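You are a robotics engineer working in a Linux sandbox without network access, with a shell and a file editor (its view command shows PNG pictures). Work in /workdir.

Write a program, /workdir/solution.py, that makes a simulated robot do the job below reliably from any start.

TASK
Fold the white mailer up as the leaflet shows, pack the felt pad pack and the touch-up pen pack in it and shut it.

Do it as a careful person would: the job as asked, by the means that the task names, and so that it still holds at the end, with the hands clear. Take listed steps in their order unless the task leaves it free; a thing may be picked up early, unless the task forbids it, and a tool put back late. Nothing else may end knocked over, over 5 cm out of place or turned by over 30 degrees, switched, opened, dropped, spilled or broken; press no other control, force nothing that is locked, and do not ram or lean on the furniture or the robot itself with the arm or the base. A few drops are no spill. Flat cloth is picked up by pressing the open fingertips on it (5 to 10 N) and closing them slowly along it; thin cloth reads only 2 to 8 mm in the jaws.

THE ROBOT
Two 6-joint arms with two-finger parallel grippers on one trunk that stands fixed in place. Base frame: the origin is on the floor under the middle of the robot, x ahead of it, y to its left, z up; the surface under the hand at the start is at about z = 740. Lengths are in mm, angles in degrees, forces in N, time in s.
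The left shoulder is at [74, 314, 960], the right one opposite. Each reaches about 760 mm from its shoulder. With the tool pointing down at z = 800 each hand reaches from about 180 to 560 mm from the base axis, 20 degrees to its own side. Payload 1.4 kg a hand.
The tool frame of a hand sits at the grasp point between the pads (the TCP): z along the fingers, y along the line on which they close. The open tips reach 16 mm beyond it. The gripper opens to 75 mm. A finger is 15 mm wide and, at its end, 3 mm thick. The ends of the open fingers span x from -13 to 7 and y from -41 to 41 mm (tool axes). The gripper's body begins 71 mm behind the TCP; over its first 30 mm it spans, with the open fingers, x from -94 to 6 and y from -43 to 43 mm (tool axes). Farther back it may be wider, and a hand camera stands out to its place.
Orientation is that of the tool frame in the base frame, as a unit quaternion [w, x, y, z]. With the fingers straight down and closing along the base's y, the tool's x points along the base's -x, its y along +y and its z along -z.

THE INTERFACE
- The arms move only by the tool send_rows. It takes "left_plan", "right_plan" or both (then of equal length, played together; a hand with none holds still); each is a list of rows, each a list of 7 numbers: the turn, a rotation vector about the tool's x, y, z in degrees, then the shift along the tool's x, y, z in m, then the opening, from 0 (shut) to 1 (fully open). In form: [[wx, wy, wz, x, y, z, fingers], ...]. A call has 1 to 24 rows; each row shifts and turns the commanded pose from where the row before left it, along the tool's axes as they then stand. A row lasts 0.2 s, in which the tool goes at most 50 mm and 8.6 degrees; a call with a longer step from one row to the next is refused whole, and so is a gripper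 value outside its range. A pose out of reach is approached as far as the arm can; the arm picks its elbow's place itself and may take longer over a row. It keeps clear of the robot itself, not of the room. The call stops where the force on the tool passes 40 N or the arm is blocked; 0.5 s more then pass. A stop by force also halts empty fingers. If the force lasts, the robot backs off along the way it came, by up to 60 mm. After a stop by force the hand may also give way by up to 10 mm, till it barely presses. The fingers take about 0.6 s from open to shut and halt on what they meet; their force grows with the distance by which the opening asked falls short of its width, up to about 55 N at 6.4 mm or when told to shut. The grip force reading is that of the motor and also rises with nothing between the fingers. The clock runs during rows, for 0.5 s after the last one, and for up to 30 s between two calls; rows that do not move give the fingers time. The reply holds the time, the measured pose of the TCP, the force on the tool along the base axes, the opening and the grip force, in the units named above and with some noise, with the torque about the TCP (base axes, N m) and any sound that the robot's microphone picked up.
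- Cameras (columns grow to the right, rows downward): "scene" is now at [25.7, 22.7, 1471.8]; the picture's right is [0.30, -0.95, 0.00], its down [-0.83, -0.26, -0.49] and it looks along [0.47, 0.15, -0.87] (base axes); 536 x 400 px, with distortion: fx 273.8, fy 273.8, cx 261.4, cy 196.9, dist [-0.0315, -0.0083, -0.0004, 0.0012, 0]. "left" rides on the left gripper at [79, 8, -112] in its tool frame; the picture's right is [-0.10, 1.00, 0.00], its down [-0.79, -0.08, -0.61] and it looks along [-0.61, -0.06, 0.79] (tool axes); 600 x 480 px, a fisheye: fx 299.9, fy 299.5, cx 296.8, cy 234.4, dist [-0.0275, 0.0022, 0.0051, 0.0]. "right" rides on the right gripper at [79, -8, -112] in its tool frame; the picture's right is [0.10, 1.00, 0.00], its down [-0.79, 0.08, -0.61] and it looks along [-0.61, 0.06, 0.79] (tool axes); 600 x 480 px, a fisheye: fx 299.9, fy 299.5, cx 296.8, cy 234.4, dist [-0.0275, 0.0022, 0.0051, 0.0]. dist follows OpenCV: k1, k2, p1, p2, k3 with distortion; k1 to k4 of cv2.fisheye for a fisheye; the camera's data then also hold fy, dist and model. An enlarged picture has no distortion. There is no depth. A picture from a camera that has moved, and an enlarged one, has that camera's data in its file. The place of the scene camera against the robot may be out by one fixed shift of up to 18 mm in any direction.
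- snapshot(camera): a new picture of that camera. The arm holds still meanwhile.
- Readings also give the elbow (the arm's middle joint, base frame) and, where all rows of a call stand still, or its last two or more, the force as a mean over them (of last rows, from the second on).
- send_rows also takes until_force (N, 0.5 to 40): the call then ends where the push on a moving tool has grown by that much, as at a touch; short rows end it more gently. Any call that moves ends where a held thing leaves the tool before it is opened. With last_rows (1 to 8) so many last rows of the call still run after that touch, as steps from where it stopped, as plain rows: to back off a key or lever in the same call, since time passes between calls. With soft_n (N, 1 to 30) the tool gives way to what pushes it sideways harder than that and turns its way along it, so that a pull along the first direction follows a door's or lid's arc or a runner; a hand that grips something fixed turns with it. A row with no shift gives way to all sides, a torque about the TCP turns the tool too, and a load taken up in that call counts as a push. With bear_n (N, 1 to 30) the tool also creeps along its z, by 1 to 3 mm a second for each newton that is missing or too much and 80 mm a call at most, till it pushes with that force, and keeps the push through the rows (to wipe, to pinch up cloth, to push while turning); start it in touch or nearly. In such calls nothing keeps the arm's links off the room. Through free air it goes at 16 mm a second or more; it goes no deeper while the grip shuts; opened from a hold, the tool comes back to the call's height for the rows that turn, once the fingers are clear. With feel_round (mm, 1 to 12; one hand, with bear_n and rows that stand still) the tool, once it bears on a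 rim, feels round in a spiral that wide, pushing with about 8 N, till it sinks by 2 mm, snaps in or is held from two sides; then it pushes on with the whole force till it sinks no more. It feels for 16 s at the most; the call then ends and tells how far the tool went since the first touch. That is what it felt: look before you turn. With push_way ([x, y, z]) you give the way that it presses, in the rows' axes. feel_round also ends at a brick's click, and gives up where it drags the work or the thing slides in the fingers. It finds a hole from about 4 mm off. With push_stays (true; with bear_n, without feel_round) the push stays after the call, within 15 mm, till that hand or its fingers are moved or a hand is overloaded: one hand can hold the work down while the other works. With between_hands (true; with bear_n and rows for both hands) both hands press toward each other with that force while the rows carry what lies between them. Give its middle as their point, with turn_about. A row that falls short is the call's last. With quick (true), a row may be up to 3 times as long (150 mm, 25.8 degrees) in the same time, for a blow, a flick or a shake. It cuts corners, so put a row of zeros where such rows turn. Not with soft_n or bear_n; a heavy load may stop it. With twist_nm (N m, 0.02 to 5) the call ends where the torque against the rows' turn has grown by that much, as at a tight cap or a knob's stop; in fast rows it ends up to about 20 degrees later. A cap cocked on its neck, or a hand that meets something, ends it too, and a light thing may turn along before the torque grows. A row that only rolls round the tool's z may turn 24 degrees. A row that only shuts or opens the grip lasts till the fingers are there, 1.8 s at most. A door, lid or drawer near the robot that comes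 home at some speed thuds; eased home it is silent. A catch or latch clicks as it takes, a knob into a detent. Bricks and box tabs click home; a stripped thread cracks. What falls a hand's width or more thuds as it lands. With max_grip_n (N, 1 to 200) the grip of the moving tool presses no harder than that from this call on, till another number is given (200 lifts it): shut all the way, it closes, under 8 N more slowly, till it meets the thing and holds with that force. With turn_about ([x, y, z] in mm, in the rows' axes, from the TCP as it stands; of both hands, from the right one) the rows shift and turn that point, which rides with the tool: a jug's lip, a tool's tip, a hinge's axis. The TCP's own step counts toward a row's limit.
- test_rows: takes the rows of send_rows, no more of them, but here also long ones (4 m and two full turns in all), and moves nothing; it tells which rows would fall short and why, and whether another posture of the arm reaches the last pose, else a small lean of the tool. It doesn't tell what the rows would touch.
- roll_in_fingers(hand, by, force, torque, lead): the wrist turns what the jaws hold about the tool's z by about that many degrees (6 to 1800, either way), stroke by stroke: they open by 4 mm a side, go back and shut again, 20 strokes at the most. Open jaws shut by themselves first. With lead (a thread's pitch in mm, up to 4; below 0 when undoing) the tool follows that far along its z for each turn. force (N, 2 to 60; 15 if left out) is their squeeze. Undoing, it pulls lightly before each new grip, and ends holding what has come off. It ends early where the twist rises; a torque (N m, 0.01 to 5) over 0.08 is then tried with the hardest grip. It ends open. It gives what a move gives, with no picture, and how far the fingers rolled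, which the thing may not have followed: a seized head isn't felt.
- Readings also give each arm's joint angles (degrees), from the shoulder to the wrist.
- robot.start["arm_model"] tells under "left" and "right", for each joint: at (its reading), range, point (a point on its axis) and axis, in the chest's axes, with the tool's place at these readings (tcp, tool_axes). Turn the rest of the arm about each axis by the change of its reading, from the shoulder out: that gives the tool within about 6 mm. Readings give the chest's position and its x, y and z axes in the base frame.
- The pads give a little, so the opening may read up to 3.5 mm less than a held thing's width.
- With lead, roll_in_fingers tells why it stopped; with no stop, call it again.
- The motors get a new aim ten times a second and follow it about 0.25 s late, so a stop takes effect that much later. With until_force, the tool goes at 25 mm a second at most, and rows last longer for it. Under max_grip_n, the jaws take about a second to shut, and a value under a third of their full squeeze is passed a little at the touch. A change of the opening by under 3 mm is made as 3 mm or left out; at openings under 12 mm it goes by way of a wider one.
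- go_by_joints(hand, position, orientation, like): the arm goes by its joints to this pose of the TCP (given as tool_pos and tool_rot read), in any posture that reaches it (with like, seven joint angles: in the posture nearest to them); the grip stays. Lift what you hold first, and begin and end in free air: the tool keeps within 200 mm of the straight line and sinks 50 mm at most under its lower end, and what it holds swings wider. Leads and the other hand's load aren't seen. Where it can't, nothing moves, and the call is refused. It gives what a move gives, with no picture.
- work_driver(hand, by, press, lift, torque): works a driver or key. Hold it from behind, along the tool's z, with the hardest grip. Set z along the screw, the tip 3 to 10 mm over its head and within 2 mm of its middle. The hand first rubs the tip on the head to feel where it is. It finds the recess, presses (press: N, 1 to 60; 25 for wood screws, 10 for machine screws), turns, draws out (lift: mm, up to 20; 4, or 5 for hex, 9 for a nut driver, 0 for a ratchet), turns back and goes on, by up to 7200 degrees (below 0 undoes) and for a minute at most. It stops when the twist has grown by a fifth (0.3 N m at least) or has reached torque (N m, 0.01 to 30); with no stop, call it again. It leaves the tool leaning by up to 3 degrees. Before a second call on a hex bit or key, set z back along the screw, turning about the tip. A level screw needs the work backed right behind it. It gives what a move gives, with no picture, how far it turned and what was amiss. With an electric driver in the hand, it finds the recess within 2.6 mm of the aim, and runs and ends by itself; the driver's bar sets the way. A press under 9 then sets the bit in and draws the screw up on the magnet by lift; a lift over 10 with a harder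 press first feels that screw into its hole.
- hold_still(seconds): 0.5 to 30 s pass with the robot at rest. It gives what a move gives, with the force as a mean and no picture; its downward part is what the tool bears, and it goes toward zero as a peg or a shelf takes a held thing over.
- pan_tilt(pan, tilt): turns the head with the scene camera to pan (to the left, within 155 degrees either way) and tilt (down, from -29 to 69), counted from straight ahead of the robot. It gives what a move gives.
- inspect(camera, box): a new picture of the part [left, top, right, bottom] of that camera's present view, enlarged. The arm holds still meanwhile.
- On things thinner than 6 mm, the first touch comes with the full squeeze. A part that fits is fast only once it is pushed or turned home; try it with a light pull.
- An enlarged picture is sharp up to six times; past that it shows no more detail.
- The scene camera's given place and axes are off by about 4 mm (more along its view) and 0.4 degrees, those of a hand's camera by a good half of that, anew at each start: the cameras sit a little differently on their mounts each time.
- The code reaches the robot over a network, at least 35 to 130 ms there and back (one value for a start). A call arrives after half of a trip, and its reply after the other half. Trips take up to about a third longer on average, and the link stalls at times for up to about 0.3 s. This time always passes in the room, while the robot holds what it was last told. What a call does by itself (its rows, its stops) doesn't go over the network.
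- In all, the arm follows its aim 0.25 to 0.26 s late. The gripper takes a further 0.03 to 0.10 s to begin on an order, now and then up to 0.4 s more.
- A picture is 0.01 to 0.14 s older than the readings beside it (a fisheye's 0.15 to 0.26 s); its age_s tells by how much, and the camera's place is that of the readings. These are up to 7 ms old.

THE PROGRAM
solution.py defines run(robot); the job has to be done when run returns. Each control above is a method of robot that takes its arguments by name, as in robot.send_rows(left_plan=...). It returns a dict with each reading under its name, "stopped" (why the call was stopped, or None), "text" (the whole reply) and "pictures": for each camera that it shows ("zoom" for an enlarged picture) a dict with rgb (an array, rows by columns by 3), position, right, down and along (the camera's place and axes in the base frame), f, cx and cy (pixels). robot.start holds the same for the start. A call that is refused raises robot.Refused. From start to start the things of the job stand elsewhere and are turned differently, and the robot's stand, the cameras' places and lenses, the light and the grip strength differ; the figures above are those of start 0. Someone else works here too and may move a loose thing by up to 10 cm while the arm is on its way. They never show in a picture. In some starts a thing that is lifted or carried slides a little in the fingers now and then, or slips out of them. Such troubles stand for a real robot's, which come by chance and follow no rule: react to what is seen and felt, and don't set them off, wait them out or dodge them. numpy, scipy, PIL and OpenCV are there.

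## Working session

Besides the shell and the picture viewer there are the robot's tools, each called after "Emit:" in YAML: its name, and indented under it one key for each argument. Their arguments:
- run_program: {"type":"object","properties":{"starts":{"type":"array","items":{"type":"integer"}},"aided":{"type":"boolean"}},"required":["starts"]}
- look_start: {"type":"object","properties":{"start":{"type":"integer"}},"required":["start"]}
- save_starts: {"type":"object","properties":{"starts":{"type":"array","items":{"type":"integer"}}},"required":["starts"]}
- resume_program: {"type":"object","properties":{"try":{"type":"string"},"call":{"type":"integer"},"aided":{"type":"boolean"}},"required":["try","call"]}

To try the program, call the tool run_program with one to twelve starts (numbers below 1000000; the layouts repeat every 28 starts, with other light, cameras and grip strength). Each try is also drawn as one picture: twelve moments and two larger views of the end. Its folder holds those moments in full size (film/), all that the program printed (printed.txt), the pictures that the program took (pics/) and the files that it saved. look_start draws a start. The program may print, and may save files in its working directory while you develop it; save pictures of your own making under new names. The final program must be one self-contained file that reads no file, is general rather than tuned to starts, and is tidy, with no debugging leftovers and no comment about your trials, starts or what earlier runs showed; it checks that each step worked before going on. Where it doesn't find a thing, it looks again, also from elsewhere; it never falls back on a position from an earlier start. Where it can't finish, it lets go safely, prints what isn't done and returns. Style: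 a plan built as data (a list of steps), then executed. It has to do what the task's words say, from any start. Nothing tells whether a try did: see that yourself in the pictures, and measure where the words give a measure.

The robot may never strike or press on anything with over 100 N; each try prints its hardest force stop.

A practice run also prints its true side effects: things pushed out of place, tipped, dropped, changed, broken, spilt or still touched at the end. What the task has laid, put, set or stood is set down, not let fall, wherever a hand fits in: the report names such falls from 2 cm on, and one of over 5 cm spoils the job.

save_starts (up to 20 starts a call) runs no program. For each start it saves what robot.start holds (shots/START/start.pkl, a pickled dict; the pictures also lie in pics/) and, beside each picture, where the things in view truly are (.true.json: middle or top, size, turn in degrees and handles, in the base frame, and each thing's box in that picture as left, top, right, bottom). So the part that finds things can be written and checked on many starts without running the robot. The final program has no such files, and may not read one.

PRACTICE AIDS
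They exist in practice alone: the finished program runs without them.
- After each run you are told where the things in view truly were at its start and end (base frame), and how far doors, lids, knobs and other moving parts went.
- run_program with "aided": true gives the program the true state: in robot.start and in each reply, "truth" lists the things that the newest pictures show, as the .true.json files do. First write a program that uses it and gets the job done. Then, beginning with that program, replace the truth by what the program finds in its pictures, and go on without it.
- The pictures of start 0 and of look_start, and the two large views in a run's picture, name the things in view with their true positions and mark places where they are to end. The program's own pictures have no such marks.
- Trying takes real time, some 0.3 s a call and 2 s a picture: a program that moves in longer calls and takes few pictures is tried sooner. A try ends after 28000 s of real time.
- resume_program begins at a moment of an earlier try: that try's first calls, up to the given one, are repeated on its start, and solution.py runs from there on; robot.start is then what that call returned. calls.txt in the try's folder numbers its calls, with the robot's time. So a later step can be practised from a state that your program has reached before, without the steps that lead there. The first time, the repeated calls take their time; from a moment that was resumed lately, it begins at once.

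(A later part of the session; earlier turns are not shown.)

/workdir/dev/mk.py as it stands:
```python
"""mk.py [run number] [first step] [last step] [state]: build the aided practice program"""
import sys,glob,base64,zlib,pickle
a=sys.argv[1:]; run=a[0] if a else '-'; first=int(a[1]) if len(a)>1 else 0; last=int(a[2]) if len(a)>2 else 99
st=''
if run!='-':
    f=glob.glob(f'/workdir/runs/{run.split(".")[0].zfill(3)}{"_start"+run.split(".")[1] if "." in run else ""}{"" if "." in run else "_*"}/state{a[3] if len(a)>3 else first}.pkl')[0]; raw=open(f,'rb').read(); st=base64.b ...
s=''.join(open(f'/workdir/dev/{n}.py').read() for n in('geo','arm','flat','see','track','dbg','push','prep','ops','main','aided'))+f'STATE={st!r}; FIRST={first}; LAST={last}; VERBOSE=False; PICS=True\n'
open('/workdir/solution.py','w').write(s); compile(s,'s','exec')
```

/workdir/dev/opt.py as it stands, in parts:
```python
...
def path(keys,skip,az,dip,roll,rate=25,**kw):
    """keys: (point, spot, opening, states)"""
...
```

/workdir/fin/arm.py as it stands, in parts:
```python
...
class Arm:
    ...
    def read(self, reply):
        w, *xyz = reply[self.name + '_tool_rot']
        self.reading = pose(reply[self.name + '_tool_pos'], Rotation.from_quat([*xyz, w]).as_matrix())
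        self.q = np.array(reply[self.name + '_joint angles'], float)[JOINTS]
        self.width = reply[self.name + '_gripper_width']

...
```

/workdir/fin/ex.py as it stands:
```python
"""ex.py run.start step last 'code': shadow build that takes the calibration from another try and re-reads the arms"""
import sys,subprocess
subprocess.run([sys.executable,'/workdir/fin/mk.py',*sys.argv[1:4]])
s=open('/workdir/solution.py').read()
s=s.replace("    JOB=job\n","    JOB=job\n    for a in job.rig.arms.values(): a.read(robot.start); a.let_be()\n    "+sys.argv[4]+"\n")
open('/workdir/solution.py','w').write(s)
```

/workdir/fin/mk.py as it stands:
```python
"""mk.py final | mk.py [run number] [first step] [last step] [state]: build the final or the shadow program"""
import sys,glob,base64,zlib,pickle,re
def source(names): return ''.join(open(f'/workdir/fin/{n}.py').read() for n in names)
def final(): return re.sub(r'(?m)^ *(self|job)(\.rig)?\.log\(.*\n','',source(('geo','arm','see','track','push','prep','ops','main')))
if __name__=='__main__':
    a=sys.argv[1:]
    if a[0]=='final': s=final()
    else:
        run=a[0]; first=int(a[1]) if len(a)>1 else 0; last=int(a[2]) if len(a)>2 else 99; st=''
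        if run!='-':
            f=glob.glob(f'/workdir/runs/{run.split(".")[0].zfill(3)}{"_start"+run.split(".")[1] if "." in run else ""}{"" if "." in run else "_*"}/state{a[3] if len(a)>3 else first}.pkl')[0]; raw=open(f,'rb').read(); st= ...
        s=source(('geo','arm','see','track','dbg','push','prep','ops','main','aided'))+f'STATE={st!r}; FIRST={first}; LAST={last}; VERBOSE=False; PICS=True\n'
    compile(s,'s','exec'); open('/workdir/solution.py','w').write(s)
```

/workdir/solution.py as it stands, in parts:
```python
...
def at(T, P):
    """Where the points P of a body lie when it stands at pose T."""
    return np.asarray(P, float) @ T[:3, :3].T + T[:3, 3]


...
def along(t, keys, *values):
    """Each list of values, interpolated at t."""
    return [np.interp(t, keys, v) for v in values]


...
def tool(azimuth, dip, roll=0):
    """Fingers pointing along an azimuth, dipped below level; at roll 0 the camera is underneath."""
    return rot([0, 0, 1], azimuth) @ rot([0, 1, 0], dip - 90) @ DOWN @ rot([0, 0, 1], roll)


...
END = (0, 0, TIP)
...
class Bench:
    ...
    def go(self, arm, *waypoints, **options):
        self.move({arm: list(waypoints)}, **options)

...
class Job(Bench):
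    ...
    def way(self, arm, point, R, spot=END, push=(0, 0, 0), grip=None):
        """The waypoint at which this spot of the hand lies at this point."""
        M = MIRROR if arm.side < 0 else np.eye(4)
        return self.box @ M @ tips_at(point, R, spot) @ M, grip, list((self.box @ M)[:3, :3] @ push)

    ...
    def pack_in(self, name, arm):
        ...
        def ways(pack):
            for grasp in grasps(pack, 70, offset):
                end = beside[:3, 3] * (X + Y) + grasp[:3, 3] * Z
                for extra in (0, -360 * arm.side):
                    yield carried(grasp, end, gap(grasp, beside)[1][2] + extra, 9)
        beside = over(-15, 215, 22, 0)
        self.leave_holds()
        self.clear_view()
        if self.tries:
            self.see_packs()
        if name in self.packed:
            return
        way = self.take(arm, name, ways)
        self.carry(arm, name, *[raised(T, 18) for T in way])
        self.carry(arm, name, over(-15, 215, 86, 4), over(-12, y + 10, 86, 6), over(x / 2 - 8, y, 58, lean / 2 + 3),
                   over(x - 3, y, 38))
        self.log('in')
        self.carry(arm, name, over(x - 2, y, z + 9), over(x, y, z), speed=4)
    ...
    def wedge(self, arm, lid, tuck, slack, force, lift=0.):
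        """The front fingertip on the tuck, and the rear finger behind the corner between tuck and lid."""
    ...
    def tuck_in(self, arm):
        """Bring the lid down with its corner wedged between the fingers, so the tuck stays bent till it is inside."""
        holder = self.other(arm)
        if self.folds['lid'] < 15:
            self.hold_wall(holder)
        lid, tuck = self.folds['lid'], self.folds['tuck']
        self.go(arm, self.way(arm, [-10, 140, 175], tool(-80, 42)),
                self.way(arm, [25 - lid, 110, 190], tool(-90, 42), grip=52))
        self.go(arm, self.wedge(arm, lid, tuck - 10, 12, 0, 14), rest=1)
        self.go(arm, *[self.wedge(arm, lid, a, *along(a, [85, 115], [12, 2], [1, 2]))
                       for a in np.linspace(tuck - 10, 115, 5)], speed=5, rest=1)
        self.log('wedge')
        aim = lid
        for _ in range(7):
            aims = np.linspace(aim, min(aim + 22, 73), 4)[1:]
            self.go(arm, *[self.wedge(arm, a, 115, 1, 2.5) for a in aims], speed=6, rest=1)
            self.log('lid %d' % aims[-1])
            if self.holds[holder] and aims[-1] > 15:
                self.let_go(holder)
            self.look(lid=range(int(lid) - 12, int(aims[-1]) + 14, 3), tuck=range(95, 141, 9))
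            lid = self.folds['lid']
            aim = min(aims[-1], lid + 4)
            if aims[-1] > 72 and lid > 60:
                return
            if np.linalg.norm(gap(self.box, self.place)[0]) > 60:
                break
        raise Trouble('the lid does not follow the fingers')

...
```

```bash
cd /workdir; cat fin/track.py | sed -n 1,230p
```

```text
# ---------------------------------------------------------------- following the folds
def flat_labels():
    """Which panel lies at each millimetre of the flat blank."""
    labels = np.full((460, 460), -1, 'i4')
    for k, panel in enumerate(PANELS.values()):
        cv2.fillPoly(labels, [((panel[3] + [150, 230])[:, ::-1] * 16).astype('i4')], k, shift=4)
    return labels


def panel_faces(point, axis, outline):
    """A panel's outer face, which ends where the bend begins, its middle and its inner face."""
    outer = outline + 3 * np.cross(Z, axis)[:2] * (np.abs((outline - point[:2]) @ axis[1::-1]) < .1)[:, None]
    loops = (outer, -CARD / 2), (outline, 0), (outline, CARD / 2)
    return np.array([[(x, y, z, 1) for x, y in loop] for loop, z in loops])


LABELS = flat_labels()
FACES = [panel_faces(*panel[1:]) for panel in PANELS.values()]
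CUTS = np.stack([EDGE_POINT + a * np.cross(Z, EDGE_NORMAL) + b * Z
                 for a, b in ((-2, -1), (2, -1), (2, 1), (-2, 1))], 1)
CUT_SHADE = 90
MOUTH = np.array([(-50, -85, 58, 1), (50, -85, 58, 1), (50, 85, 58, 1), (-50, 85, 58, 1)])
# The change of a fold that moves the card by about a millimetre.
PER_MM = {'floor': .5, 'back': .4, 'lid': .5, 'outer': .6}


def uncovered(view, rig):
    """The pixels in which neither an arm nor a pack stands."""
    def disc(image, P, radius):
        size = radius * view.pic['f'] / max(at(inv(view.camera), P)[2], 100)
        cv2.circle(image, view.pixels(P).clip(-9999, 9999).astype(int), int(size), 1, -1)
    covered, near = np.zeros((2, *view.r.shape), 'u1')
    hand = [*itertools.product((-80, -40, 0), (-50, 0, 50), (-55, -100)),
            *itertools.product([-10], (-35, 0, 35), [-10]), WRIST, (85, 0, -115)]
    for arm in rig.arms.values():
        T, _, points = arm.true_chain(arm.q)
        wrist = at(T, WRIST)
        motor = unit(points[4] - wrist)
        for a, b, radius in ((points[2], points[3], 56), (points[3], wrist, 45),
                             (wrist + 50 * motor, wrist + 85 * motor, 40), (*at(T, [[0, 0, -122], [85, 0, -120]]), 13)):
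            for P in np.linspace(a, b, 12):
                disc(covered, P, radius)
        for P in at(T, hand):
            disc(near, P, 48)
    packs = (view.tint('pen pack')[0] > .6) | (view.tint('felt pad pack')[1] > .6) & (view.r < .5)
    packs = grown(opened(packs.astype('u1'), 7), 5)
    dark = grown(opened((view.r < .62).astype('u1'), 9), 9)
    return 1 - (covered | packs | near & dark)


class Likeness:
    """Compares an enlarged picture with drawings of the mailer: its white faces, less the brown cut edges."""

    def __init__(self, view, scenery, known, lit):
        self.view, self.scenery, self.known = view, (scenery * 255).astype('u1'), known
        self.card, pic = (view.faces(lit) * 255).astype('u1'), view.pic
        self.lens = np.array([[pic['f'], 0, pic['cx']], [0, pic['f'], pic['cy']], [0, 0, 1]]) @ inv(view.camera)[:3]

    def drawing(self, box, folds):
        """The panels, the shade in the tray as the lid comes down, and the cut edges that no panel hides."""
        def pixels(P):
            return (P[..., :2] / P[..., 2:] * 16).astype('i4')

        def paint(k):
            for face in pixels(FACES[k][int(eyes[k, 2] > 0):][:2] @ lenses[k].T):
                cv2.fillPoly(image, [face], 255, shift=4)
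        poses = np.array(list(panel_poses(box, folds).values()))
        image, lenses, back = self.scenery.copy(), self.lens @ poses, np.linalg.inv(poses)
        eyes = (back @ self.view.camera[:, 3])[:, :3]
        for k in range(len(poses)):
            paint(k)
        if folds['lid'] > 15:
            cv2.fillPoly(image, [pixels(MOUTH @ lenses[0].T)], np.interp(folds['lid'], [15, 55], [255, 40]), shift=4)
            for name in ('lid', 'tuck'):
                paint(list(PANELS).index(name))
        facing = ((eyes[EDGE_PANEL] - EDGE_POINT) * EDGE_NORMAL).sum(1) > 90
        panel = EDGE_PANEL[facing]
        points = poses[panel] @ np.c_[EDGE_POINT + EDGE_NORMAL, np.ones(len(facing))][facing, :, None]
        points = (points[..., 0] @ back.transpose(0, 2, 1))[..., :3]
        heights = eyes[:, None, 2:]
        share = (points[..., 2:] - np.sign(heights) * CARD / 2) / (points[..., 2:] - heights + 1e-9)
        crossing = np.clip(points + share * (eyes[:, None] - points) + [150.5, 230.5, 0], 0, 459).astype(int)
        covered = (LABELS[crossing[..., 0], crossing[..., 1]] == np.arange(len(poses))[:, None]) & (share[..., 0] > 0)
        cuts = CUTS[facing] @ lenses[panel, :, :3].transpose(0, 2, 1) + lenses[panel, None, :, 3]
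        for cut in pixels(cuts[~covered.any(0)]):
            cv2.fillConvexPoly(image, cut, CUT_SHADE, shift=4)
        return image

    def difference(self, a, b, level):
        """Where two images differ, at a scale halved so many times; edges count for more than even shading."""
        image = cv2.subtract(a, b, mask=self.known, dtype=cv2.CV_32F)
        for _ in range(level):
            image = cv2.pyrDown(image)
        return (image - .85 * cv2.GaussianBlur(image, (0, 0), 2)).ravel() * (2 ** level / 255)

    def misfit(self, box, folds, level):
        """About how many pixels the drawing gets wrong."""
        return np.square(self.difference(self.card, self.drawing(box, folds), level)).sum()

    def best(self, options, level):
        """Of options (pose, folds, how far-fetched), the pose and folds that are most like the picture."""
        return min(options, key=lambda option: self.misfit(*option[:2], level) + option[2])[:2]

    def refine(self, box, folds, free, levels):
        """Damped Gauss-Newton steps on blurred pictures; what the picture does not show stays as it is."""
        def state(x):
            x = x * scale
            return slid(box, x[:3]), {**folds, **{name: folds[name] + a for name, a in zip(free, x[3:])}}

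        def drawn(x):
            return self.drawing(*state(x))
        scale = np.array([1, 1, .3] + [PER_MM.get(name.split()[-1], 1.2) for name in free])
        x, each = np.zeros(len(scale)), np.eye(len(scale))
        for level in levels:
            step = 2 ** level
            J = np.array([self.difference(drawn(x + d), drawn(x - d), level) for d in each * step / 2]) / step
            x += np.linalg.solve(J @ J.T + .2 * each, J @ self.difference(self.card, drawn(x), level) - .1 * x)
        return state(x)

    def likely(self, box, folds, loose, count):
        """The few settings of the loose creases that are most like the picture, and well apart."""
        grid = np.array([*itertools.product(*loose.values())])
        options = [{**folds, **dict(zip(loose, angles))} for angles in grid]
        misfits = np.array([self.misfit(box, option, 2) for option in options])
        for _ in range(count if loose else 0):
            k = misfits.argmin()
            misfits[np.abs(grid[:, :2] - grid[k, :2]).max(1) < 16] = np.inf
            yield options[k]

    def agreement(self, box, folds):
        """How much of the drawing's contrast is found in the picture, from 0 to 1."""
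        drawn, seen = (self.difference(image, self.scenery, 1) for image in (self.drawing(box, folds), self.card))
        return drawn @ seen / np.sqrt((drawn @ drawn) * (seen @ seen) + 1)

    def fit(self, box, folds, slack, loose, reach):
        """The pose and folds that the picture shows. slack: creases that may have given a little;
        loose: the angles at which others may stand; reach: how far to search."""
        def settle(box, folds):
            for name in slack:
                if name not in loose:
                    options = [(box, {**folds, name: folds[name] + a}, .5 * abs(a)) for a in range(-24, 25, 3)]
                    box, folds = self.best(options, 2)
            return *self.refine(box, folds, free, (2, 2, 1)), 0

        def settled(box, folds, count):
            return [settle(box, option) for option in (folds, *self.likely(box, folds, loose, count))]
        free = list(dict.fromkeys([*slack, *loose]))
        found = self.best(settled(box, folds, 3), 1)
        folds = {**folds, **{name: found[1][name] for name in loose}}
        shifts, turns = range(-36 * reach, 36 * reach + 1, 12), range(-15 * reach, 15 * reach + 1, 5)
        moved = self.best([(slid(box, move), folds, .5 * np.linalg.norm(move) / reach)
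                           for move in itertools.product(shifts, shifts, turns)], 3)[0]
        moved = self.refine(moved, folds, (), (3, 3, 2))[0]
        found = self.best([(*found, 0), *settled(moved, folds, 2)], 1)
        return self.refine(*found, free, (1, 1))


class Eyes:
    """The head camera, held still over the table."""

    def __init__(self, rig, pan, tilt):
        self.rig, self.levelling, self.gaze = rig, np.eye(4), (pan, tilt)
        rig.call('pan_tilt', pan=pan, tilt=tilt)
        self.whole, self.scenery = self.wide(), 0

    def view(self, pic, wood=None):
        return View(pic, self.levelling @ camera_pose(pic), wood)

    def wide(self):
        return self.view(self.rig.call('snapshot', camera='scene')['pictures']['scene'])

    def glance(self, aside):
        """A picture with the head turned aside, after which it turns back."""
        pan, tilt = self.gaze
        self.rig.call('pan_tilt', pan=pan + aside, tilt=tilt)
        view = self.wide()
        self.rig.call('pan_tilt', pan=pan, tilt=tilt)
        return view

    def zoom(self, points, margin=9):
        """An enlarged picture that holds these points."""
        uv, size = self.whole.pixels(points), np.array(self.whole.r.shape[::-1])
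        half = size * min(.5, max(1 / 12, *((np.ptp(uv, axis=0) / 2 + margin) / size)))
        middle = np.clip((uv.min(0) + uv.max(0)) / 2, half, size - half)
        box = [int(v) for v in (*(middle - half), *(middle + half))]
        return self.view(self.rig.call('inspect', camera='scene', box=box)['pictures']['zoom'], self.whole.wood)

    def blank(self, level=False):
        """Pose of the flat blank, or None. It lies level, so it can also show how the camera is tilted."""
        self.whole = self.wide()
        rough = spot_blank(self.whole)
        if rough is None:
            return None
        view = self.zoom(at(rough, EDGE_POINT))
        moved, spread = (nudge, [9, 9, 12, .5, .5, 3]) if level else (slid, [9, 9, 3.])
        _, T, count, share = fit_flat(view.pic, lambda x: (view.camera, moved(rough, x)), np.array(spread),
                                      (12, 8, 4, 3, 3))
        if count < 120 or share < .7:
            return None
        flat = on_table(*T[:2, 3], heading(T))
        self.levelling = flat @ inv(T) @ self.levelling
        covered = np.zeros(self.whole.r.shape, 'u1')
        for outline in FACES:
            cv2.fillPoly(covered, [self.whole.pixels(at(T, outline[1, :, :3])).round().astype('i4')], 1)
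        # What else looks white, such as a glare on the table, is kept in mind so as not to take it for card.
        self.scenery = np.where(uncovered(self.whole, self.rig) > grown(covered, 7), self.whole.faces(), self.scenery)
        return flat

    def mailer(self, box, folds, slack, loose):
        """The pose and folds of the mailer, which were these. It is sought farther off if they fit badly."""
        states = [folds] + [{**folds, name: a} for name, span in loose.items()
                            for a in np.linspace(span[0], span[-1], 4)]
        points = np.concatenate([at(T, outline[1, :, :3]) for state in states
                                 for T, outline in zip(panel_poses(box, state).values(), FACES)])
        best = (-1, None)
        for reach in (1, 3):
            view = self.zoom(points, 13 * reach)
            ground = on_level(view.pic, view.camera, np.indices(view.r.shape)[::-1].reshape(2, -1).T, TABLE)
            behind = sample(self.scenery, self.whole.pixels(ground)).reshape(view.r.shape)
            likeness = Likeness(view, behind, uncovered(view, self.rig), lit='lid' in loose)
            found = likeness.fit(box, folds, slack, loose, reach)
            best = max(best, (likeness.agreement(*found), found), key=lambda option: option[0])
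            self.rig.log(best[0])
            if best[0] > .75:
                break
        if best[0] < .5:
            raise Trouble('the mailer is not to be seen')
        return best[1]
```

```bash
cd /workdir; sed -n 100,139p fin/geo.py; grep -n -A22 "    def go" fin/push.py fin/prep.py | cut -c1-170
```

```text
# Its frame lies in the middle of the floor panel: x toward the lid, y to the left, z up.
CARD = 3.0


def mailer_panels():
    """name: (parent, point on the crease, crease axis, outline of the flat panel)"""
    def both(half):
        return half + [(x, -y) for x, y in half[::-1]]
    ear = [(54.5, 89.5), (54.5, 133), (58, 136.6), (91.5, 136.6), (106, 111.5), (107.2, 89.5)]
    wing = [(112, 81), (113.3, 90), (116.5, 98), (122.8, 107), (135, 118), (153.5, 130.3), (184.5, 130.3),
            (202, 81)]
    inner = [(48.7, 158), (46, 212.9), (9.5, 212.9), (8, 215.7)]
    panels = {
        'floor': ('table', (51.5, 0), (0, 1), both([(-51.5, 93), (51.5, 93)])),
        'front': ('floor', (-51.5, 0), (0, 1), both([(-98.4, 0), (-99.9, 5.5), (-103.9, 9.5), (-109.4, 11),
                                                     (-109.4, 90.1), (-51.5, 90.1)])[:-1]),
        'back': ('table', (51.5, 0), (0, -1), both([(51.5, 90.1), (109.5, 90.1)])),
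        'lid': ('back', (109.5, 0), (0, -1), both([(109.5, 82.4), (208.4, 82.4)])),
        'tuck': ('lid', (208.4, 0), (0, -1), both([(208.4, 77.1), (238, 77.1), (246, 75.5), (253.5, 71),
                                                   (258.2, 63.5), (259.8, 55)])),
    }
    for side, s in (('left ', 1), ('right ', -1)):
        for name, parent, y, outline in (
                ('front ear', 'front', 89.5, [(-x, y) for x, y in ear]),
                ('back ear', 'back', 89.5, ear),
                ('wing', 'lid', 81, wing),
                ('outer', 'floor', 93, [(-53, 93), (-53, 151), (53, 151), (53, 93)]),
                ('top', side + 'outer', 151, [(-49, 151), (-48.7, 158), (48.7, 158), (49, 151)]),
                ('inner', side + 'top', 158, inner + [(-x, y) for x, y in inner[::-1]])):
            panels[side + name] = (parent, (0, s * y), (s, 0), [(u, s * v) for u, v in outline])
    out = {}
    for name, (parent, point, axis, outline) in panels.items():
        outline = np.array(outline, float)
        if cv2.contourArea(outline.astype('f4'), True) < 0:
            outline = outline[::-1]
        out[name] = (parent, np.array([*point, 0.]), np.array([*axis, 0.]), outline)
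    return out


PANELS = mailer_panels()
fin/prep.py:53:    def go(self, arm, *waypoints, **options):
fin/prep.py-54-        self.move({arm: list(waypoints)}, **options)
fin/prep.py-55-
fin/prep.py-56-    def clearance(self, arm, q):
fin/prep.py-57-        """How far the hand and forearm are from the leaflet in this posture."""
fin/prep.py-58-        T, _, points = arm.true_chain(q)
fin/prep.py-59-        links = [points[2:5].mean(0), *points[2:5], 2 * points[4] - at(T, WRIST)]
fin/prep.py-60-        return min(off_leaflet(self.leaflet, at(T, HAND)), off_leaflet(self.leaflet, links) - 45)
fin/prep.py-61-
fin/prep.py-62-    def ease(self, arm, poses):
fin/prep.py-63-        """The least margin to the joints' stops (degrees) and the leaflet (mm) at these poses; -1 if out of reach."""
fin/prep.py-64-        margins = [min(arm.margin(q), self.clearance(arm, q) - 10) for q in arm.postures(poses)]
fin/prep.py-65-        return min(margins) if len(margins) == len(poses) else -1
fin/prep.py-66-
fin/prep.py-67-    def free_route(self, arm, goal):
fin/prep.py-68-        """Joint readings through which the arm gets to this pose, if need be by way of places nearer the robot."""
fin/prep.py-69-        def drawn(T, height):
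fin/prep.py-70-            return [*arm.postures([pose([min(T[0, 3], 390), T[1, 3], max(T[2, 3], height)], T[:3, :3])])]
fin/prep.py-71-
fin/prep.py-72-        def routes():
fin/prep.py-73-            yield end
fin/prep.py-74-            for height in (860, 920):
fin/prep.py-75-                first, second = drawn(arm.goal, height), drawn(goal, height)
```

```bash
cd /workdir; python fin/ex.py 125.66 29 29 'job.box=on_table(476,41,-4); print(at(inv(job.box)@job.left.now,END)); job.step=29; job.look(lid=range(40,90,3),tuck=range(95,141,9)); print(LOG, at(inv(job.box)@job.left.now,END), at(inv(job.box)@job.wedge(job.left,73,115,1,2.5)[0],END)); return'
```

```text
125_start66 call 498
```

Emit:
resume_program:
  try: "123_start66"
  call: 548
  aided: true

```text
start 66: the program ran to its end; ended at 1240 s after 1 calls; force stops 0; side effects: ck box lid is still touched; ck box flap is still touched; picture: runs/126_start66/film.png
truly, at the start (base frame, mm): white mailer middle [428.0, 120.0, 741.0], turned 158.0 degrees; felt pad pack middle [365.0, -318.0, 748.0], turned -48.0 degrees; white mailer inside top [426.0, 116.0, 743.0], turned 158.0 degrees; touch-up pen pack middle [378.0, 398.0, 748.0], turned 151.0 degrees; white mailer right front ear middle [354.0, 236.0, 741.0], turned to -0.0 degrees (shut 90.0, open 0.0); white mailer right outer wall middle [315.0, 167.0, 741.0], turned to -0.0 degrees (shut 90.0, open 0.0); white mailer right lid wing middle [272.0, 12.0, 741.0], turned to 0.0 degrees (shut 90.0, open 0.0); white mailer right wall top middle [285.0, 179.0, 741.0], turned to -0.0 degrees (shut 90.0, open 0.0); white mailer right inner wall middle [256.0, 191.0, 741.0], turned to -0.0 degrees (shut 90.0, open 0.0);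 white mailer tuck flap middle [339.0, -97.0, 741.0], turned to -0.0 degrees (shut 90.0, open 0.0); white mailer lid middle [367.0, -27.0, 741.0], turned to -0.0 degrees (shut 90.0, open 0.0); white mailer front wall middle [459.0, 194.0, 741.0], turned to 0.0 degrees (shut 90.0, open 0.0); white mailer right back ear middle [294.0, 90.0, 741.0], turned to 0.0 degrees (shut 90.0, open 0.0); white mailer back wall middle [397.0, 45.0, 741.0], turned to -0.0 degrees (shut 90.0, open 0.0); white mailer left lid wing middle [462.0, -67.0, 741.0], turned to 0.0 degrees (shut 90.0, open 0.0); white mailer left back ear middle [502.0, 4.0, 741.0], turned to 0.0 degrees (shut 90.0, open 0.0)
truly, at the end (base frame, mm): white mailer middle [471.0, 30.0, 741.0], turned -94.0 degrees; felt pad pack middle [496.0, 5.0, 751.0], turned 86.0 degrees; touch-up pen pack middle [458.0, 28.0, 751.0], turned 85.0 degrees; white mailer tuck flap middle [429.0, 33.0, 824.0], turned to 104.0 degrees (shut 90.0, open 0.0); white mailer lid middle [479.0, 29.0, 824.0], turned to 60.6 degrees (shut 90.0, open 0.0); white mailer left lid wing middle [474.0, 108.0, 806.0], turned to 100.2 degrees (shut 90.0, open 0.0); white mailer front wall middle [420.0, 33.0, 770.0], turned to 90.6 degrees (shut 90.0, open 0.0); white mailer left wall top middle [477.0, 120.0, 800.0], turned to 79.7 degrees (shut 90.0, open 0.0); white mailer right lid wing middle [463.0, -51.0, 806.0], turned to 93.0 degrees (shut 90.0, open 0.0); white mailer right wall top middle [465.0, -60.0, 800.0], turned to 81.4 degrees (shut 90.0, open 0.0); white mailer left inner wall middle [476.0, 116.0, 773.0], turned to 99.4 degrees (shut 90.0, open 0.0); white mailer right outer wall middle [464.0, -63.0, 771.0], turned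 to 89.6 degrees (shut 90.0, open 0.0); white mailer right inner wall middle [465.0, -56.0, 772.0], turned to 97.9 degrees (shut 90.0, open 0.0); white mailer left outer wall middle [477.0, 123.0, 771.0], turned to 89.6 degrees (shut 90.0, open 0.0); white mailer back wall middle [522.0, 26.0, 771.0], turned to 89.6 degrees (shut 90.0, open 0.0); mailer leaflet middle [649.0, -320.0, 873.0], turned -90.0 degrees
truly, parts that move: white mailer right front ear turns from 90 (shut) to 0 (open) degrees: -0 at the start, -0 to 89.5 on the way, 89.5 at the end; white mailer right outer wall turns from 90 (shut) to 0 (open) degrees: -0 at the start, -0 to 89.6 on the way, 89.6 at the end; white mailer right lid wing turns from 90 (shut) to 0 (open) degrees: 0 at the start, 0 to 93 on the way, 93 at the end; white mailer right wall top turns from 90 (shut) to 0 (open) degrees: -0 at the start, -0 to 81.4 on the way, 81.4 at the end; white mailer right inner wall turns from 90 (shut) to 0 (open) degrees: -0 at the start, -0 to 97.9 on the way, 97.9 at the end; white mailer tuck flap turns from 90 (shut) to 0 (open) degrees: -0 at the start, -0 to 104.1 on the way, 104 at the end; white mailer lid turns from 90 (shut) to 0 (open) degrees: -0 at the start, -0 to 60.6 on the way, 60.6 at the end; white mailer front wall turns from 90 (shut) to 0 (open) degrees: 0 at the start, 0 to 90.6 on the way, 90.6 at the end
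[-31.2  13.8  89.4]
['  499 look [474.7  39.1] -3.4 q0.87 lid=71 tuck=114 OFF [-0.6 -1.2  0.8] lid=61 lid=61'] [-29.9  16.1  89.4] [-27.1  15.   75.9]
```

```bash
cd /workdir
python - <<'E'
import sys; sys.path.insert(0,'/tmp'); from ef import sub
sub('ops','''        aim = lid
        for _ in range(7):
            aims = np.linspace(aim, min(aim + 22, 73), 4)[1:]
            self.go(arm, *[self.wedge(arm, a, 115, 1, 2.5) for a in aims], speed=6, rest=1)
            self.log('lid %d' % aims[-1])
''','''        aim, bend = lid, 125
        for _ in range(11):
            aims = np.linspace(aim, min(aim + 22, 73), 4)[1:]
            self.go(arm, *[self.wedge(arm, a, np.interp(a, [20, 55], [115, bend]), 1, 2.5) for a in aims],
                    speed=6, rest=1)
            lag = at(arm.now, END)[2] - at(arm.goal, END)[2]
            self.log('lid %d lag %.1f' % (aims[-1], lag))
''')
sub('ops','''            if aims[-1] > 72 and lid > 60:
                return
''','''            if aims[-1] > 72 and lid > 60:
                if lag < 7:
                    return
                # The tuck's edge stands on the front wall: lift it off and bend it further.
                aim, lid, bend = 45, 45, min(bend + 6, 137)
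                self.go(arm, self.wedge(arm, aim, 115, 1, 0), speed=6, rest=1)
                self.log('up')
''')
E
python fin/ex.py 125.66 29 30 'job.left.astray=True; job.rig.anchor(job.left); job.box=on_table(465,45,-3); job.step=29; job.look(); job.look()'; sed -i 's/PICS=True/PICS=False/' solution.py
```

```text
125_start66 call 498
```

Emit:
resume_program:
  try: "123_start66"
  call: 535
  aided: true

```text
start 66: the program ran to its end; ended at 1266 s after 31 calls; force stops 0; side effects: none; picture: runs/127_start66/film.png
truly, at the start (base frame, mm): white mailer middle [428.0, 120.0, 741.0], turned 158.0 degrees; felt pad pack middle [365.0, -318.0, 748.0], turned -48.0 degrees; white mailer inside top [426.0, 116.0, 743.0], turned 158.0 degrees; touch-up pen pack middle [378.0, 398.0, 748.0], turned 151.0 degrees; white mailer right front ear middle [354.0, 236.0, 741.0], turned to -0.0 degrees (shut 90.0, open 0.0); white mailer right outer wall middle [315.0, 167.0, 741.0], turned to -0.0 degrees (shut 90.0, open 0.0); white mailer right lid wing middle [272.0, 12.0, 741.0], turned to 0.0 degrees (shut 90.0, open 0.0); white mailer right wall top middle [285.0, 179.0, 741.0], turned to -0.0 degrees (shut 90.0, open 0.0); white mailer right inner wall middle [256.0, 191.0, 741.0], turned to -0.0 degrees (shut 90.0, open 0.0); white mailer tuck flap middle [339.0, -97.0, 741.0], turned to -0.0 degrees (shut 90.0, open 0.0); white mailer lid middle [367.0, -27.0, 741.0], turned to -0.0 degrees (shut 90.0, open 0.0); white mailer front wall middle [459.0, 194.0, 741.0], turned to 0.0 degrees (shut 90.0, open 0.0); white mailer right back ear middle [294.0, 90.0, 741.0], turned to 0.0 degrees (shut 90.0, open 0.0); white mailer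 back wall middle [397.0, 45.0, 741.0], turned to -0.0 degrees (shut 90.0, open 0.0); white mailer left lid wing middle [462.0, -67.0, 741.0], turned to 0.0 degrees (shut 90.0, open 0.0); white mailer left back ear middle [502.0, 4.0, 741.0], turned to 0.0 degrees (shut 90.0, open 0.0)
truly, at the end (base frame, mm): white mailer middle [459.0, 38.0, 741.0], turned -93.0 degrees; felt pad pack middle [484.0, 15.0, 751.0], turned 87.0 degrees; white mailer inside top [463.0, 38.0, 743.0], turned -93.0 degrees; touch-up pen pack middle [444.0, 37.0, 751.0], turned 86.0 degrees; white mailer left wall top middle [463.0, 128.0, 800.0], turned to 79.7 degrees (shut 90.0, open 0.0); white mailer right wall top middle [455.0, -52.0, 800.0], turned to 81.3 degrees (shut 90.0, open 0.0); white mailer left front ear middle [434.0, 129.0, 769.0], turned to 89.5 degrees (shut 90.0, open 0.0); white mailer left outer wall middle [463.0, 131.0, 771.0], turned to 89.6 degrees (shut 90.0, open 0.0); white mailer right front ear middle [426.0, -51.0, 769.0], turned to 89.4 degrees (shut 90.0, open 0.0); white mailer right outer wall middle [455.0, -56.0, 771.0], turned to 89.6 degrees (shut 90.0, open 0.0); white mailer left inner wall middle [463.0, 124.0, 773.0], turned to 99.5 degrees (shut 90.0, open 0.0); white mailer right inner wall middle [455.0, -48.0, 772.0], turned to 97.9 degrees (shut 90.0, open 0.0); white mailer left lid wing middle [464.0, 116.0, 776.0], turned to 100.1 degrees (shut 90.0, open 0.0); white mailer right lid wing middle [457.0, -43.0, 776.0], turned to 93.0 degrees (shut 90.0, open 0.0); white mailer left back ear middle [492.0, 127.0, 769.0], turned to 89.5 degrees (shut 90.0, open 0.0); white mailer right back ear middle [484.0, -53.0, 769.0], turned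 to 89.5 degrees (shut 90.0, open 0.0)
truly, parts that move: white mailer right front ear turns from 90 (shut) to 0 (open) degrees: -0 at the start, -24.7 to 172 on the way, 89.4 at the end; white mailer right outer wall turns from 90 (shut) to 0 (open) degrees: -0 at the start, -0.2 to 90.6 on the way, 89.6 at the end; white mailer right lid wing turns from 90 (shut) to 0 (open) degrees: 0 at the start, 0 to 158.3 on the way, 93 at the end; white mailer right wall top turns from 90 (shut) to 0 (open) degrees: -0 at the start, -0.4 to 98.2 on the way, 81.3 at the end; white mailer right inner wall turns from 90 (shut) to 0 (open) degrees: -0 at the start, -0 to 110.8 on the way, 97.9 at the end; white mailer tuck flap turns from 90 (shut) to 0 (open) degrees: -0 at the start, -0 to 145.4 on the way, 88.1 at the end; white mailer lid turns from 90 (shut) to 0 (open) degrees: -0 at the start, -3.2 to 91.5 on the way, 91.5 at the end; white mailer front wall turns from 90 (shut) to 0 (open) degrees: 0 at the start, 0 to 145.2 on the way, 89.3 at the end
end call 529 looks off: 1 back=91 front=90 lid=79 rfe=89 lbe=90 ro=90 rbe=90 lw=100 rw=93 tuck=99 rt=81 lo=90 lfe=90 lt=80 li=100 ri=98
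```

```bash
cd /workdir; cat $(ls runs/*/log.txt | tail -1) | cut -c1-170
```

```text
  500 look [443.5  54.8] -3.2 q0.88 lid=-3 tuck=79 lw=100
  501 look [443.3  54.8] -3.1 q0.86 lid=-3 tuck=79 lw=100
== shut the lid try 0 (29) call 501
  504 wedge: back=89 front=90 lt=80 lw=100 rbe=89 rfe=89 ri=98 ro=90 rt=81 rw=93 tuck=114 @438,44,741 y-3 t0 | l[ 37  16 148]w42
  505 lid 19 lag 0.0: back=91 lid=15 rbe=90 rfe=90 tuck=116 @439,44,741 | l[  8  16 136]w40
  508 look [444.3  52.7] -2.9 q0.83 lid=18 tuck=140
  509 lid 41 lag 2.1: li=100 lid=39 @445,40,741 | l[-11  14 114]w32
  510 look [448.6  50.3] -3.3 q0.79 lid=39 tuck=106
    511 {} stopped in row 7 (left hand): the held thing left the tool; the commanded pose is now the measured one
  512 lid 63 lag 1.8: lfe=90 lid=62 tuck=106 @454,38,741 | l[-22  15  90]w29
  513 look [458.3  46.8] -2.8 q0.86 lid=69 tuck=113
  514 lid 73 lag -1.5: lo=90 lid=73 tuck=102 @462,36,741 | l[-27  16  74]w32
  515 look [465.6  45.6] -2.6 q0.89 tuck=114 lid=81
  516 open u=72: lid=79 tuck=99 @460,37,741 | l[-45  16  64]w60
  517 look [464.5  46.5] -2.8 q0.85 tuck=90 lid=88 OFF [-0.5 -1.   0.2] lid=79
  518 down: front=89 lid=89 rfe=89 tuck=91 | l[-45  17  59]w60
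  519 press: lid=92 tuck=88 @459,38,741 | l[-49  23  50]w60
  520 ease:  | l[-46  16  70]w60
  529 look [463.4  48.3] -2.9 q0.80 tuck=101 lid=94
```

```bash
cd /workdir; cat > /tmp/w.py <<'E'
import glob,re
for f in sorted(glob.glob('runs/*/log.txt'))[-60:]:
    st={}; out=[]; mx=0; t60=''
    L=open(f).read().split('\n')
    if not any(' wedge:' in l for l in L): continue
    for l in L:
        m=re.match(r' *\d+ ([a-z 0-9.=-]+):(.*)\|',l)
        if not m: continue
        st.update({k:int(v) for k,v in re.findall(r'(\w+)=(-?\d+)',m.group(2))})
        if m.group(1)=='wing': out.append(f"peak r{st.get('rw')} l{st.get('lw')}")
        if m.group(1)=='wedge': out.append(f"| rest r{st.get('rw')} l{st.get('lw')} |")
        if m.group(1)[:4]=='lid ': out.append(f"{st.get('lid')}/{st.get('tuck')}@{(re.findall(r'@([0-9]+)',l) or [''])[0]}")
    print(f.split('/')[1],*out)
E
python /tmp/w.py
```

```text
077_start10 peak r166 lNone peak r98 l164 | rest r98 l96 | 11/120@460 24/128@454 45/120@453 68/117@449
080_start10 peak r163 lNone peak r96 l166 | rest r96 l97 | 11/122@462 22/126@457 44/118@456 67/115@453
081_start1 peak r160 lNone peak r94 l166 | rest r94 l97 | 11/125@ 26/128@ 50/122@ 74/120@435 | rest r94 l97 | 78/78@ | rest r94 l97 | 83/72@426
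081_start2 peak r161 lNone peak r95 l165 | rest r95 l97 | 6/126@451 14/132@440 14/137@424 8/142@396 2/142@362 2/141@337 2/141@315 2/141@295 | rest r94 l96 | 61/12@324 74/59@378 | rest r94 l96 | 73/61@441
081_start3 peak r159 lNone peak r93 l164 | rest r93 l96 | 11/122@441 20/131@427 28/136@413 36/136@397 51/136@381 72/132@368 | rest r93 l96 | 78/84@354 | rest r93 l96 | 81/75@349
082_start2 peak r161 lNone peak r95 l162 | rest r95 l95 | 14/121@ 32/125@454 53/120@452 76/101@454
086_start3 peak r165 lNone peak r97 l155 | rest r97 l91 | 14/113@445 28/119@442 46/120@440 65/114@441
088_start5 peak r169 l-2 peak r100 l161 | rest r100 l95 | 21/116@ 38/116@454 59/109@458 | rest r100 l95 | 76/81@457 | rest r99 l95 | 76/79@ | rest r99 l95 | 76/74@ | rest r99 l94 | 76/64@ | rest r99 l94 | 77/58@
088_start6 peak r164 l-2 peak r96 l158 | rest r96 l92 | 13/119@436 29/125@435 49/121@436 72/107@437
092_start2 peak r169 l-15 peak r100 l160 | rest r100 l94 | 19/116@ 40/116@465 63/112@468 75/103@473
092_start7 peak r166 l-14 peak r97 l166 | rest r97 l98 | 14/119@441 30/125@440 47/126@440 69/116@441
092_start8 peak r167 l-16 peak r98 l164 | rest r98 l96 | 21/116@ 37/116@444 59/121@446 71/115@449
092_start9 peak r168 l-17 peak r99 l171 | rest r99 l100 | 21/116@ 40/115@447 58/109@453 74/102@456
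093_start10 peak r164 l-15 peak r97 l166 | rest r97 l98 | 13/117@ 30/122@ 46/122@ 68/112@455
093_start12 peak r170 l-16 peak r100 l162 | rest r100 l95 | 23/116@ 36/116@418 57/110@424 72/103@428
106_start31 peak r161 l-16 peak r95 l158 | rest r95 l93 | 14/118@ 31/123@ 49/122@452 69/111@456
106_start35 peak r164 l-13 peak r96 l162 | rest r96 l95 | 17/122@ 34/125@ 53/124@ 71/116@463
106_start39 peak r164 l-14 peak r96 l164 | rest r96 l96 | 14/120@451 31/125@450 50/124@ 70/115@451
106_start41 peak r165 l-16 peak r97 l159 | rest r97 l93 | 14/122@ 30/127@ 49/128@ 70/119@452
109_start21 peak r163 l-15 peak r96 l165 | rest r96 l97 | 14/119@ 30/124@ 48/123@ 69/112@450
115_start49 peak r172 lNone peak r101 l162 | rest r101 l95 | 16/116@ 35/116@460 58/112@462 72/105@465
116_start49 peak r172 lNone peak r101 l164 | rest r101 l96 | 17/116@ 38/116@458 62/109@460 73/105@464
118_start24 peak r164 l-15 peak r96 l161 | rest r96 l94 | 14/119@ 32/123@ 54/117@440 73/105@442
118_start74 peak r163 l-16 peak r96 l166 | rest r96 l98 | 14/122@ 30/127@436 50/124@437 71/108@440
125_start66 peak r159 l-16 peak r94 l162 | rest r94 l95 | 15/120@437 31/124@437 55/116@438 75/102@442
127_start66 | rest r93 l100 | 15/116@439 39/116@445 62/106@454 73/102@462
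```

```bash
cd /workdir
python - <<'E'
import sys; sys.path.insert(0,'/tmp'); from ef import sub
sub('ops','''        aim, bend = lid, 125
''','''        aim = lid
''')
sub('ops','''            self.go(arm, *[self.wedge(arm, a, np.interp(a, [20, 55], [115, bend]), 1, 2.5) for a in aims],
                    speed=6, rest=1)
''','''            self.go(arm, *[self.wedge(arm, a, 115, 1, 2.5) for a in aims], speed=6, rest=1)
''')
sub('ops','''                # The tuck's edge stands on the front wall: lift it off and bend it further.
                aim, lid, bend = 45, 45, min(bend + 6, 137)
                self.go(arm, self.wedge(arm, aim, 115, 1, 0), speed=6, rest=1)
''','''                # The tuck's edge stands on the front wall: lift it off and wedge the corner anew.
                aim = lid = 45
                self.go(arm, self.wedge(arm, aim, 108, 6, 0), self.wedge(arm, aim, 115, 1, 2.5), speed=6, rest=1)
''')
sub('ops','''along(lid, [0, 17, 30, 70], [40, 40, 38, 22], [6, 22, 25, 25])''','''along(lid, [0, 17, 30, 62, 73], [40, 40, 38, 33, 22], [6, 22, 25, 25, 25])''')
sub('ops','''(166 if arm is self.right else 178) + 5 * self.tries''','''(158 if arm is self.right else 169) + 5 * self.tries''')
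E
python fin/ex.py 125.66 29 30 'job.left.astray=True; job.rig.anchor(job.left); job.box=on_table(465,45,-3); job.step=29; job.look(); job.look()'; sed -i 's/PICS=True/PICS=False/' solution.py
```

```text
125_start66 call 498
```

Emit:
resume_program:
  try: "123_start66"
  call: 535
  aided: true

```text
start 66: the program ran to its end; ended at 1270 s after 31 calls; force stops 0; side effects: none; picture: runs/128_start66/film.png
truly, at the start (base frame, mm): white mailer middle [428.0, 120.0, 741.0], turned 158.0 degrees; felt pad pack middle [365.0, -318.0, 748.0], turned -48.0 degrees; white mailer inside top [426.0, 116.0, 743.0], turned 158.0 degrees; touch-up pen pack middle [378.0, 398.0, 748.0], turned 151.0 degrees; white mailer right front ear middle [354.0, 236.0, 741.0], turned to -0.0 degrees (shut 90.0, open 0.0); white mailer right outer wall middle [315.0, 167.0, 741.0], turned to -0.0 degrees (shut 90.0, open 0.0); white mailer right lid wing middle [272.0, 12.0, 741.0], turned to 0.0 degrees (shut 90.0, open 0.0); white mailer right wall top middle [285.0, 179.0, 741.0], turned to -0.0 degrees (shut 90.0, open 0.0); white mailer right inner wall middle [256.0, 191.0, 741.0], turned to -0.0 degrees (shut 90.0, open 0.0); white mailer tuck flap middle [339.0, -97.0, 741.0], turned to -0.0 degrees (shut 90.0, open 0.0); white mailer lid middle [367.0, -27.0, 741.0], turned to -0.0 degrees (shut 90.0, open 0.0); white mailer front wall middle [459.0, 194.0, 741.0], turned to 0.0 degrees (shut 90.0, open 0.0); white mailer right back ear middle [294.0, 90.0, 741.0], turned to 0.0 degrees (shut 90.0, open 0.0); white mailer back wall middle [397.0, 45.0, 741.0], turned to -0.0 degrees (shut 90.0, open 0.0); white mailer left lid wing middle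 [462.0, -67.0, 741.0], turned to 0.0 degrees (shut 90.0, open 0.0); white mailer left back ear middle [502.0, 4.0, 741.0], turned to 0.0 degrees (shut 90.0, open 0.0)
truly, at the end (base frame, mm): white mailer middle [449.0, 41.0, 741.0], turned -92.0 degrees; white mailer left wall top middle [453.0, 131.0, 800.0], turned to 79.7 degrees (shut 90.0, open 0.0); white mailer right wall top middle [445.0, -49.0, 800.0], turned to 81.3 degrees (shut 90.0, open 0.0); white mailer left front ear middle [423.0, 132.0, 769.0], turned to 89.5 degrees (shut 90.0, open 0.0); white mailer right front ear middle [416.0, -48.0, 769.0], turned to 89.4 degrees (shut 90.0, open 0.0); white mailer left outer wall middle [453.0, 134.0, 771.0], turned to 89.6 degrees (shut 90.0, open 0.0); white mailer right outer wall middle [445.0, -53.0, 771.0], turned to 89.6 degrees (shut 90.0, open 0.0); white mailer left inner wall middle [453.0, 127.0, 773.0], turned to 99.5 degrees (shut 90.0, open 0.0); white mailer right inner wall middle [445.0, -45.0, 772.0], turned to 97.9 degrees (shut 90.0, open 0.0); white mailer left lid wing middle [453.0, 119.0, 776.0], turned to 100.1 degrees (shut 90.0, open 0.0); white mailer right lid wing middle [447.0, -40.0, 776.0], turned to 93.0 degrees (shut 90.0, open 0.0); white mailer lid middle [449.0, 41.0, 797.0], turned to 91.5 degrees (shut 90.0, open 0.0); white mailer front wall middle [397.0, 43.0, 770.0], turned to 89.3 degrees (shut 90.0, open 0.0); white mailer tuck flap middle [400.0, 43.0, 769.0], turned to 88.1 degrees (shut 90.0, open 0.0); white mailer back wall middle [500.0, 39.0, 771.0], turned to 91.2 degrees (shut 90.0, open 0.0); mailer leaflet middle [649.0, -320.0, 873.0], turned -90.0 degrees
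truly, parts that move: white mailer right front ear turns from 90 (shut) to 0 (open) degrees: -0 at the start, -0 to 89.5 on the way, 89.4 at the end; white mailer right outer wall turns from 90 (shut) to 0 (open) degrees: -0 at the start, -0 to 89.6 on the way, 89.6 at the end; white mailer right lid wing turns from 90 (shut) to 0 (open) degrees: 0 at the start, 0 to 93 on the way, 93 at the end; white mailer right wall top turns from 90 (shut) to 0 (open) degrees: -0 at the start, -0 to 81.3 on the way, 81.3 at the end; white mailer right inner wall turns from 90 (shut) to 0 (open) degrees: -0 at the start, -0 to 97.9 on the way, 97.9 at the end; white mailer tuck flap turns from 90 (shut) to 0 (open) degrees: -0 at the start, -0 to 116.2 on the way, 88.1 at the end; white mailer lid turns from 90 (shut) to 0 (open) degrees: -0 at the start, -1.4 to 91.5 on the way, 91.5 at the end; white mailer front wall turns from 90 (shut) to 0 (open) degrees: 0 at the start, 0 to 89.8 on the way, 89.3 at the end
end call 529 looks off: 1 back=91 front=89 lid=92 rfe=89 lbe=89 ro=90 rbe=89 lw=100 rw=93 tuck=93 rt=81 lo=90 lfe=90 lt=80 li=100 ri=98
```

```bash
cd /workdir; cat $(ls runs/*/log.txt | tail -1) | cut -c1-170
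```

```text
  500 look [443.7  54.7] -3.1 q0.86 lid=-3 tuck=79 lw=100
  501 look [443.6  54.8] -3.1 q0.86 lid=-3 tuck=79 lw=100
== shut the lid try 0 (29) call 501
  504 wedge: back=89 front=90 li=100 lo=90 lt=80 lw=100 lid=2 ri=98 ro=90 rt=81 rw=93 tuck=116 @438,44,741 y-3 t0 | l[ 37  17 146]w42
  505 lid 19 lag -0.2: back=91 lid=16 @439,44,741 | l[  7  16 136]w40
  508 look [444.6  52.7] -2.6 q0.84 lid=18 tuck=112
  509 lid 41 lag 2.5: lid=35 rfe=89 @442,42,741 | l[-12  15 114]w37
  510 look [446.2  51.1] -2.8 q0.78 lid=34 tuck=101
  511 lid 60 lag 2.5: lfe=90 lid=55 rfe=90 tuck=112 @446,40,741 | l[-20  14  89]w40
  512 look [449.5  49.5] -2.8 q0.85 lid=59 tuck=112
    513 {} stopped in row 4 (left hand): the held thing left the tool; the commanded pose is now the measured one
  514 lid 73 lag 1.6: lid=68 tuck=114 @450,40,741 y-2 | l[-25  14  78]w33
  515 look [453.3  48.8] -2.5 q0.88 lid=87 tuck=131 OFF [-1.1 -1.4 -0. ] lid=69 lid=69
  516 open u=66: front=89 lid=87 rfe=89 tuck=93 y-3 | l[-41  16  55]w60
  517 look [454.3  49.8] -2.9 q0.87 tuck=90 lid=94
  518 down: lid=89 tuck=90 @449,40,741 y-2 | l[-43  16  58]w60
  519 press: lid=92 tuck=88 @449,41,741 | l[-47  22  50]w60
  520 ease:  | l[-46  17  69]w60
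  529 look [453.1  51.5] -2.7 q0.81 tuck=90 lid=94
```

```bash
cd /workdir; python fin/ex.py 125.66 29 30 'job.left.astray=True; job.rig.anchor(job.left); job.box=on_table(474.7,39.1,-3.4); job.step=29; job.folds.update(lid=61,tuck=104); job.holds[job.right]=None'; sed -i 's/PICS=True/PICS=False/' solution.py
python - <<'E'
s=open('/workdir/solution.py').read()
a=s.index("        self.go(arm, self.way(arm, [-10, 140, 175], tool(-80, 42)),"); b=s.index("        self.log('wedge')")
body=s[a:b]
s=s[:a]+"        if self.tries:\n"+''.join('    '+l+'\n' for l in body.rstrip('\n').split('\n'))+"        else:\n            lid=45; self.go(arm, self.wedge(arm, 45, 108, 6, 0), self.wedge(arm, 45, 115, 1, 2.5), speed=6, rest=1)\n"+s[b:]
open('/workdir/solution.py','w').write(s)
E
```

```text
125_start66 call 498
```

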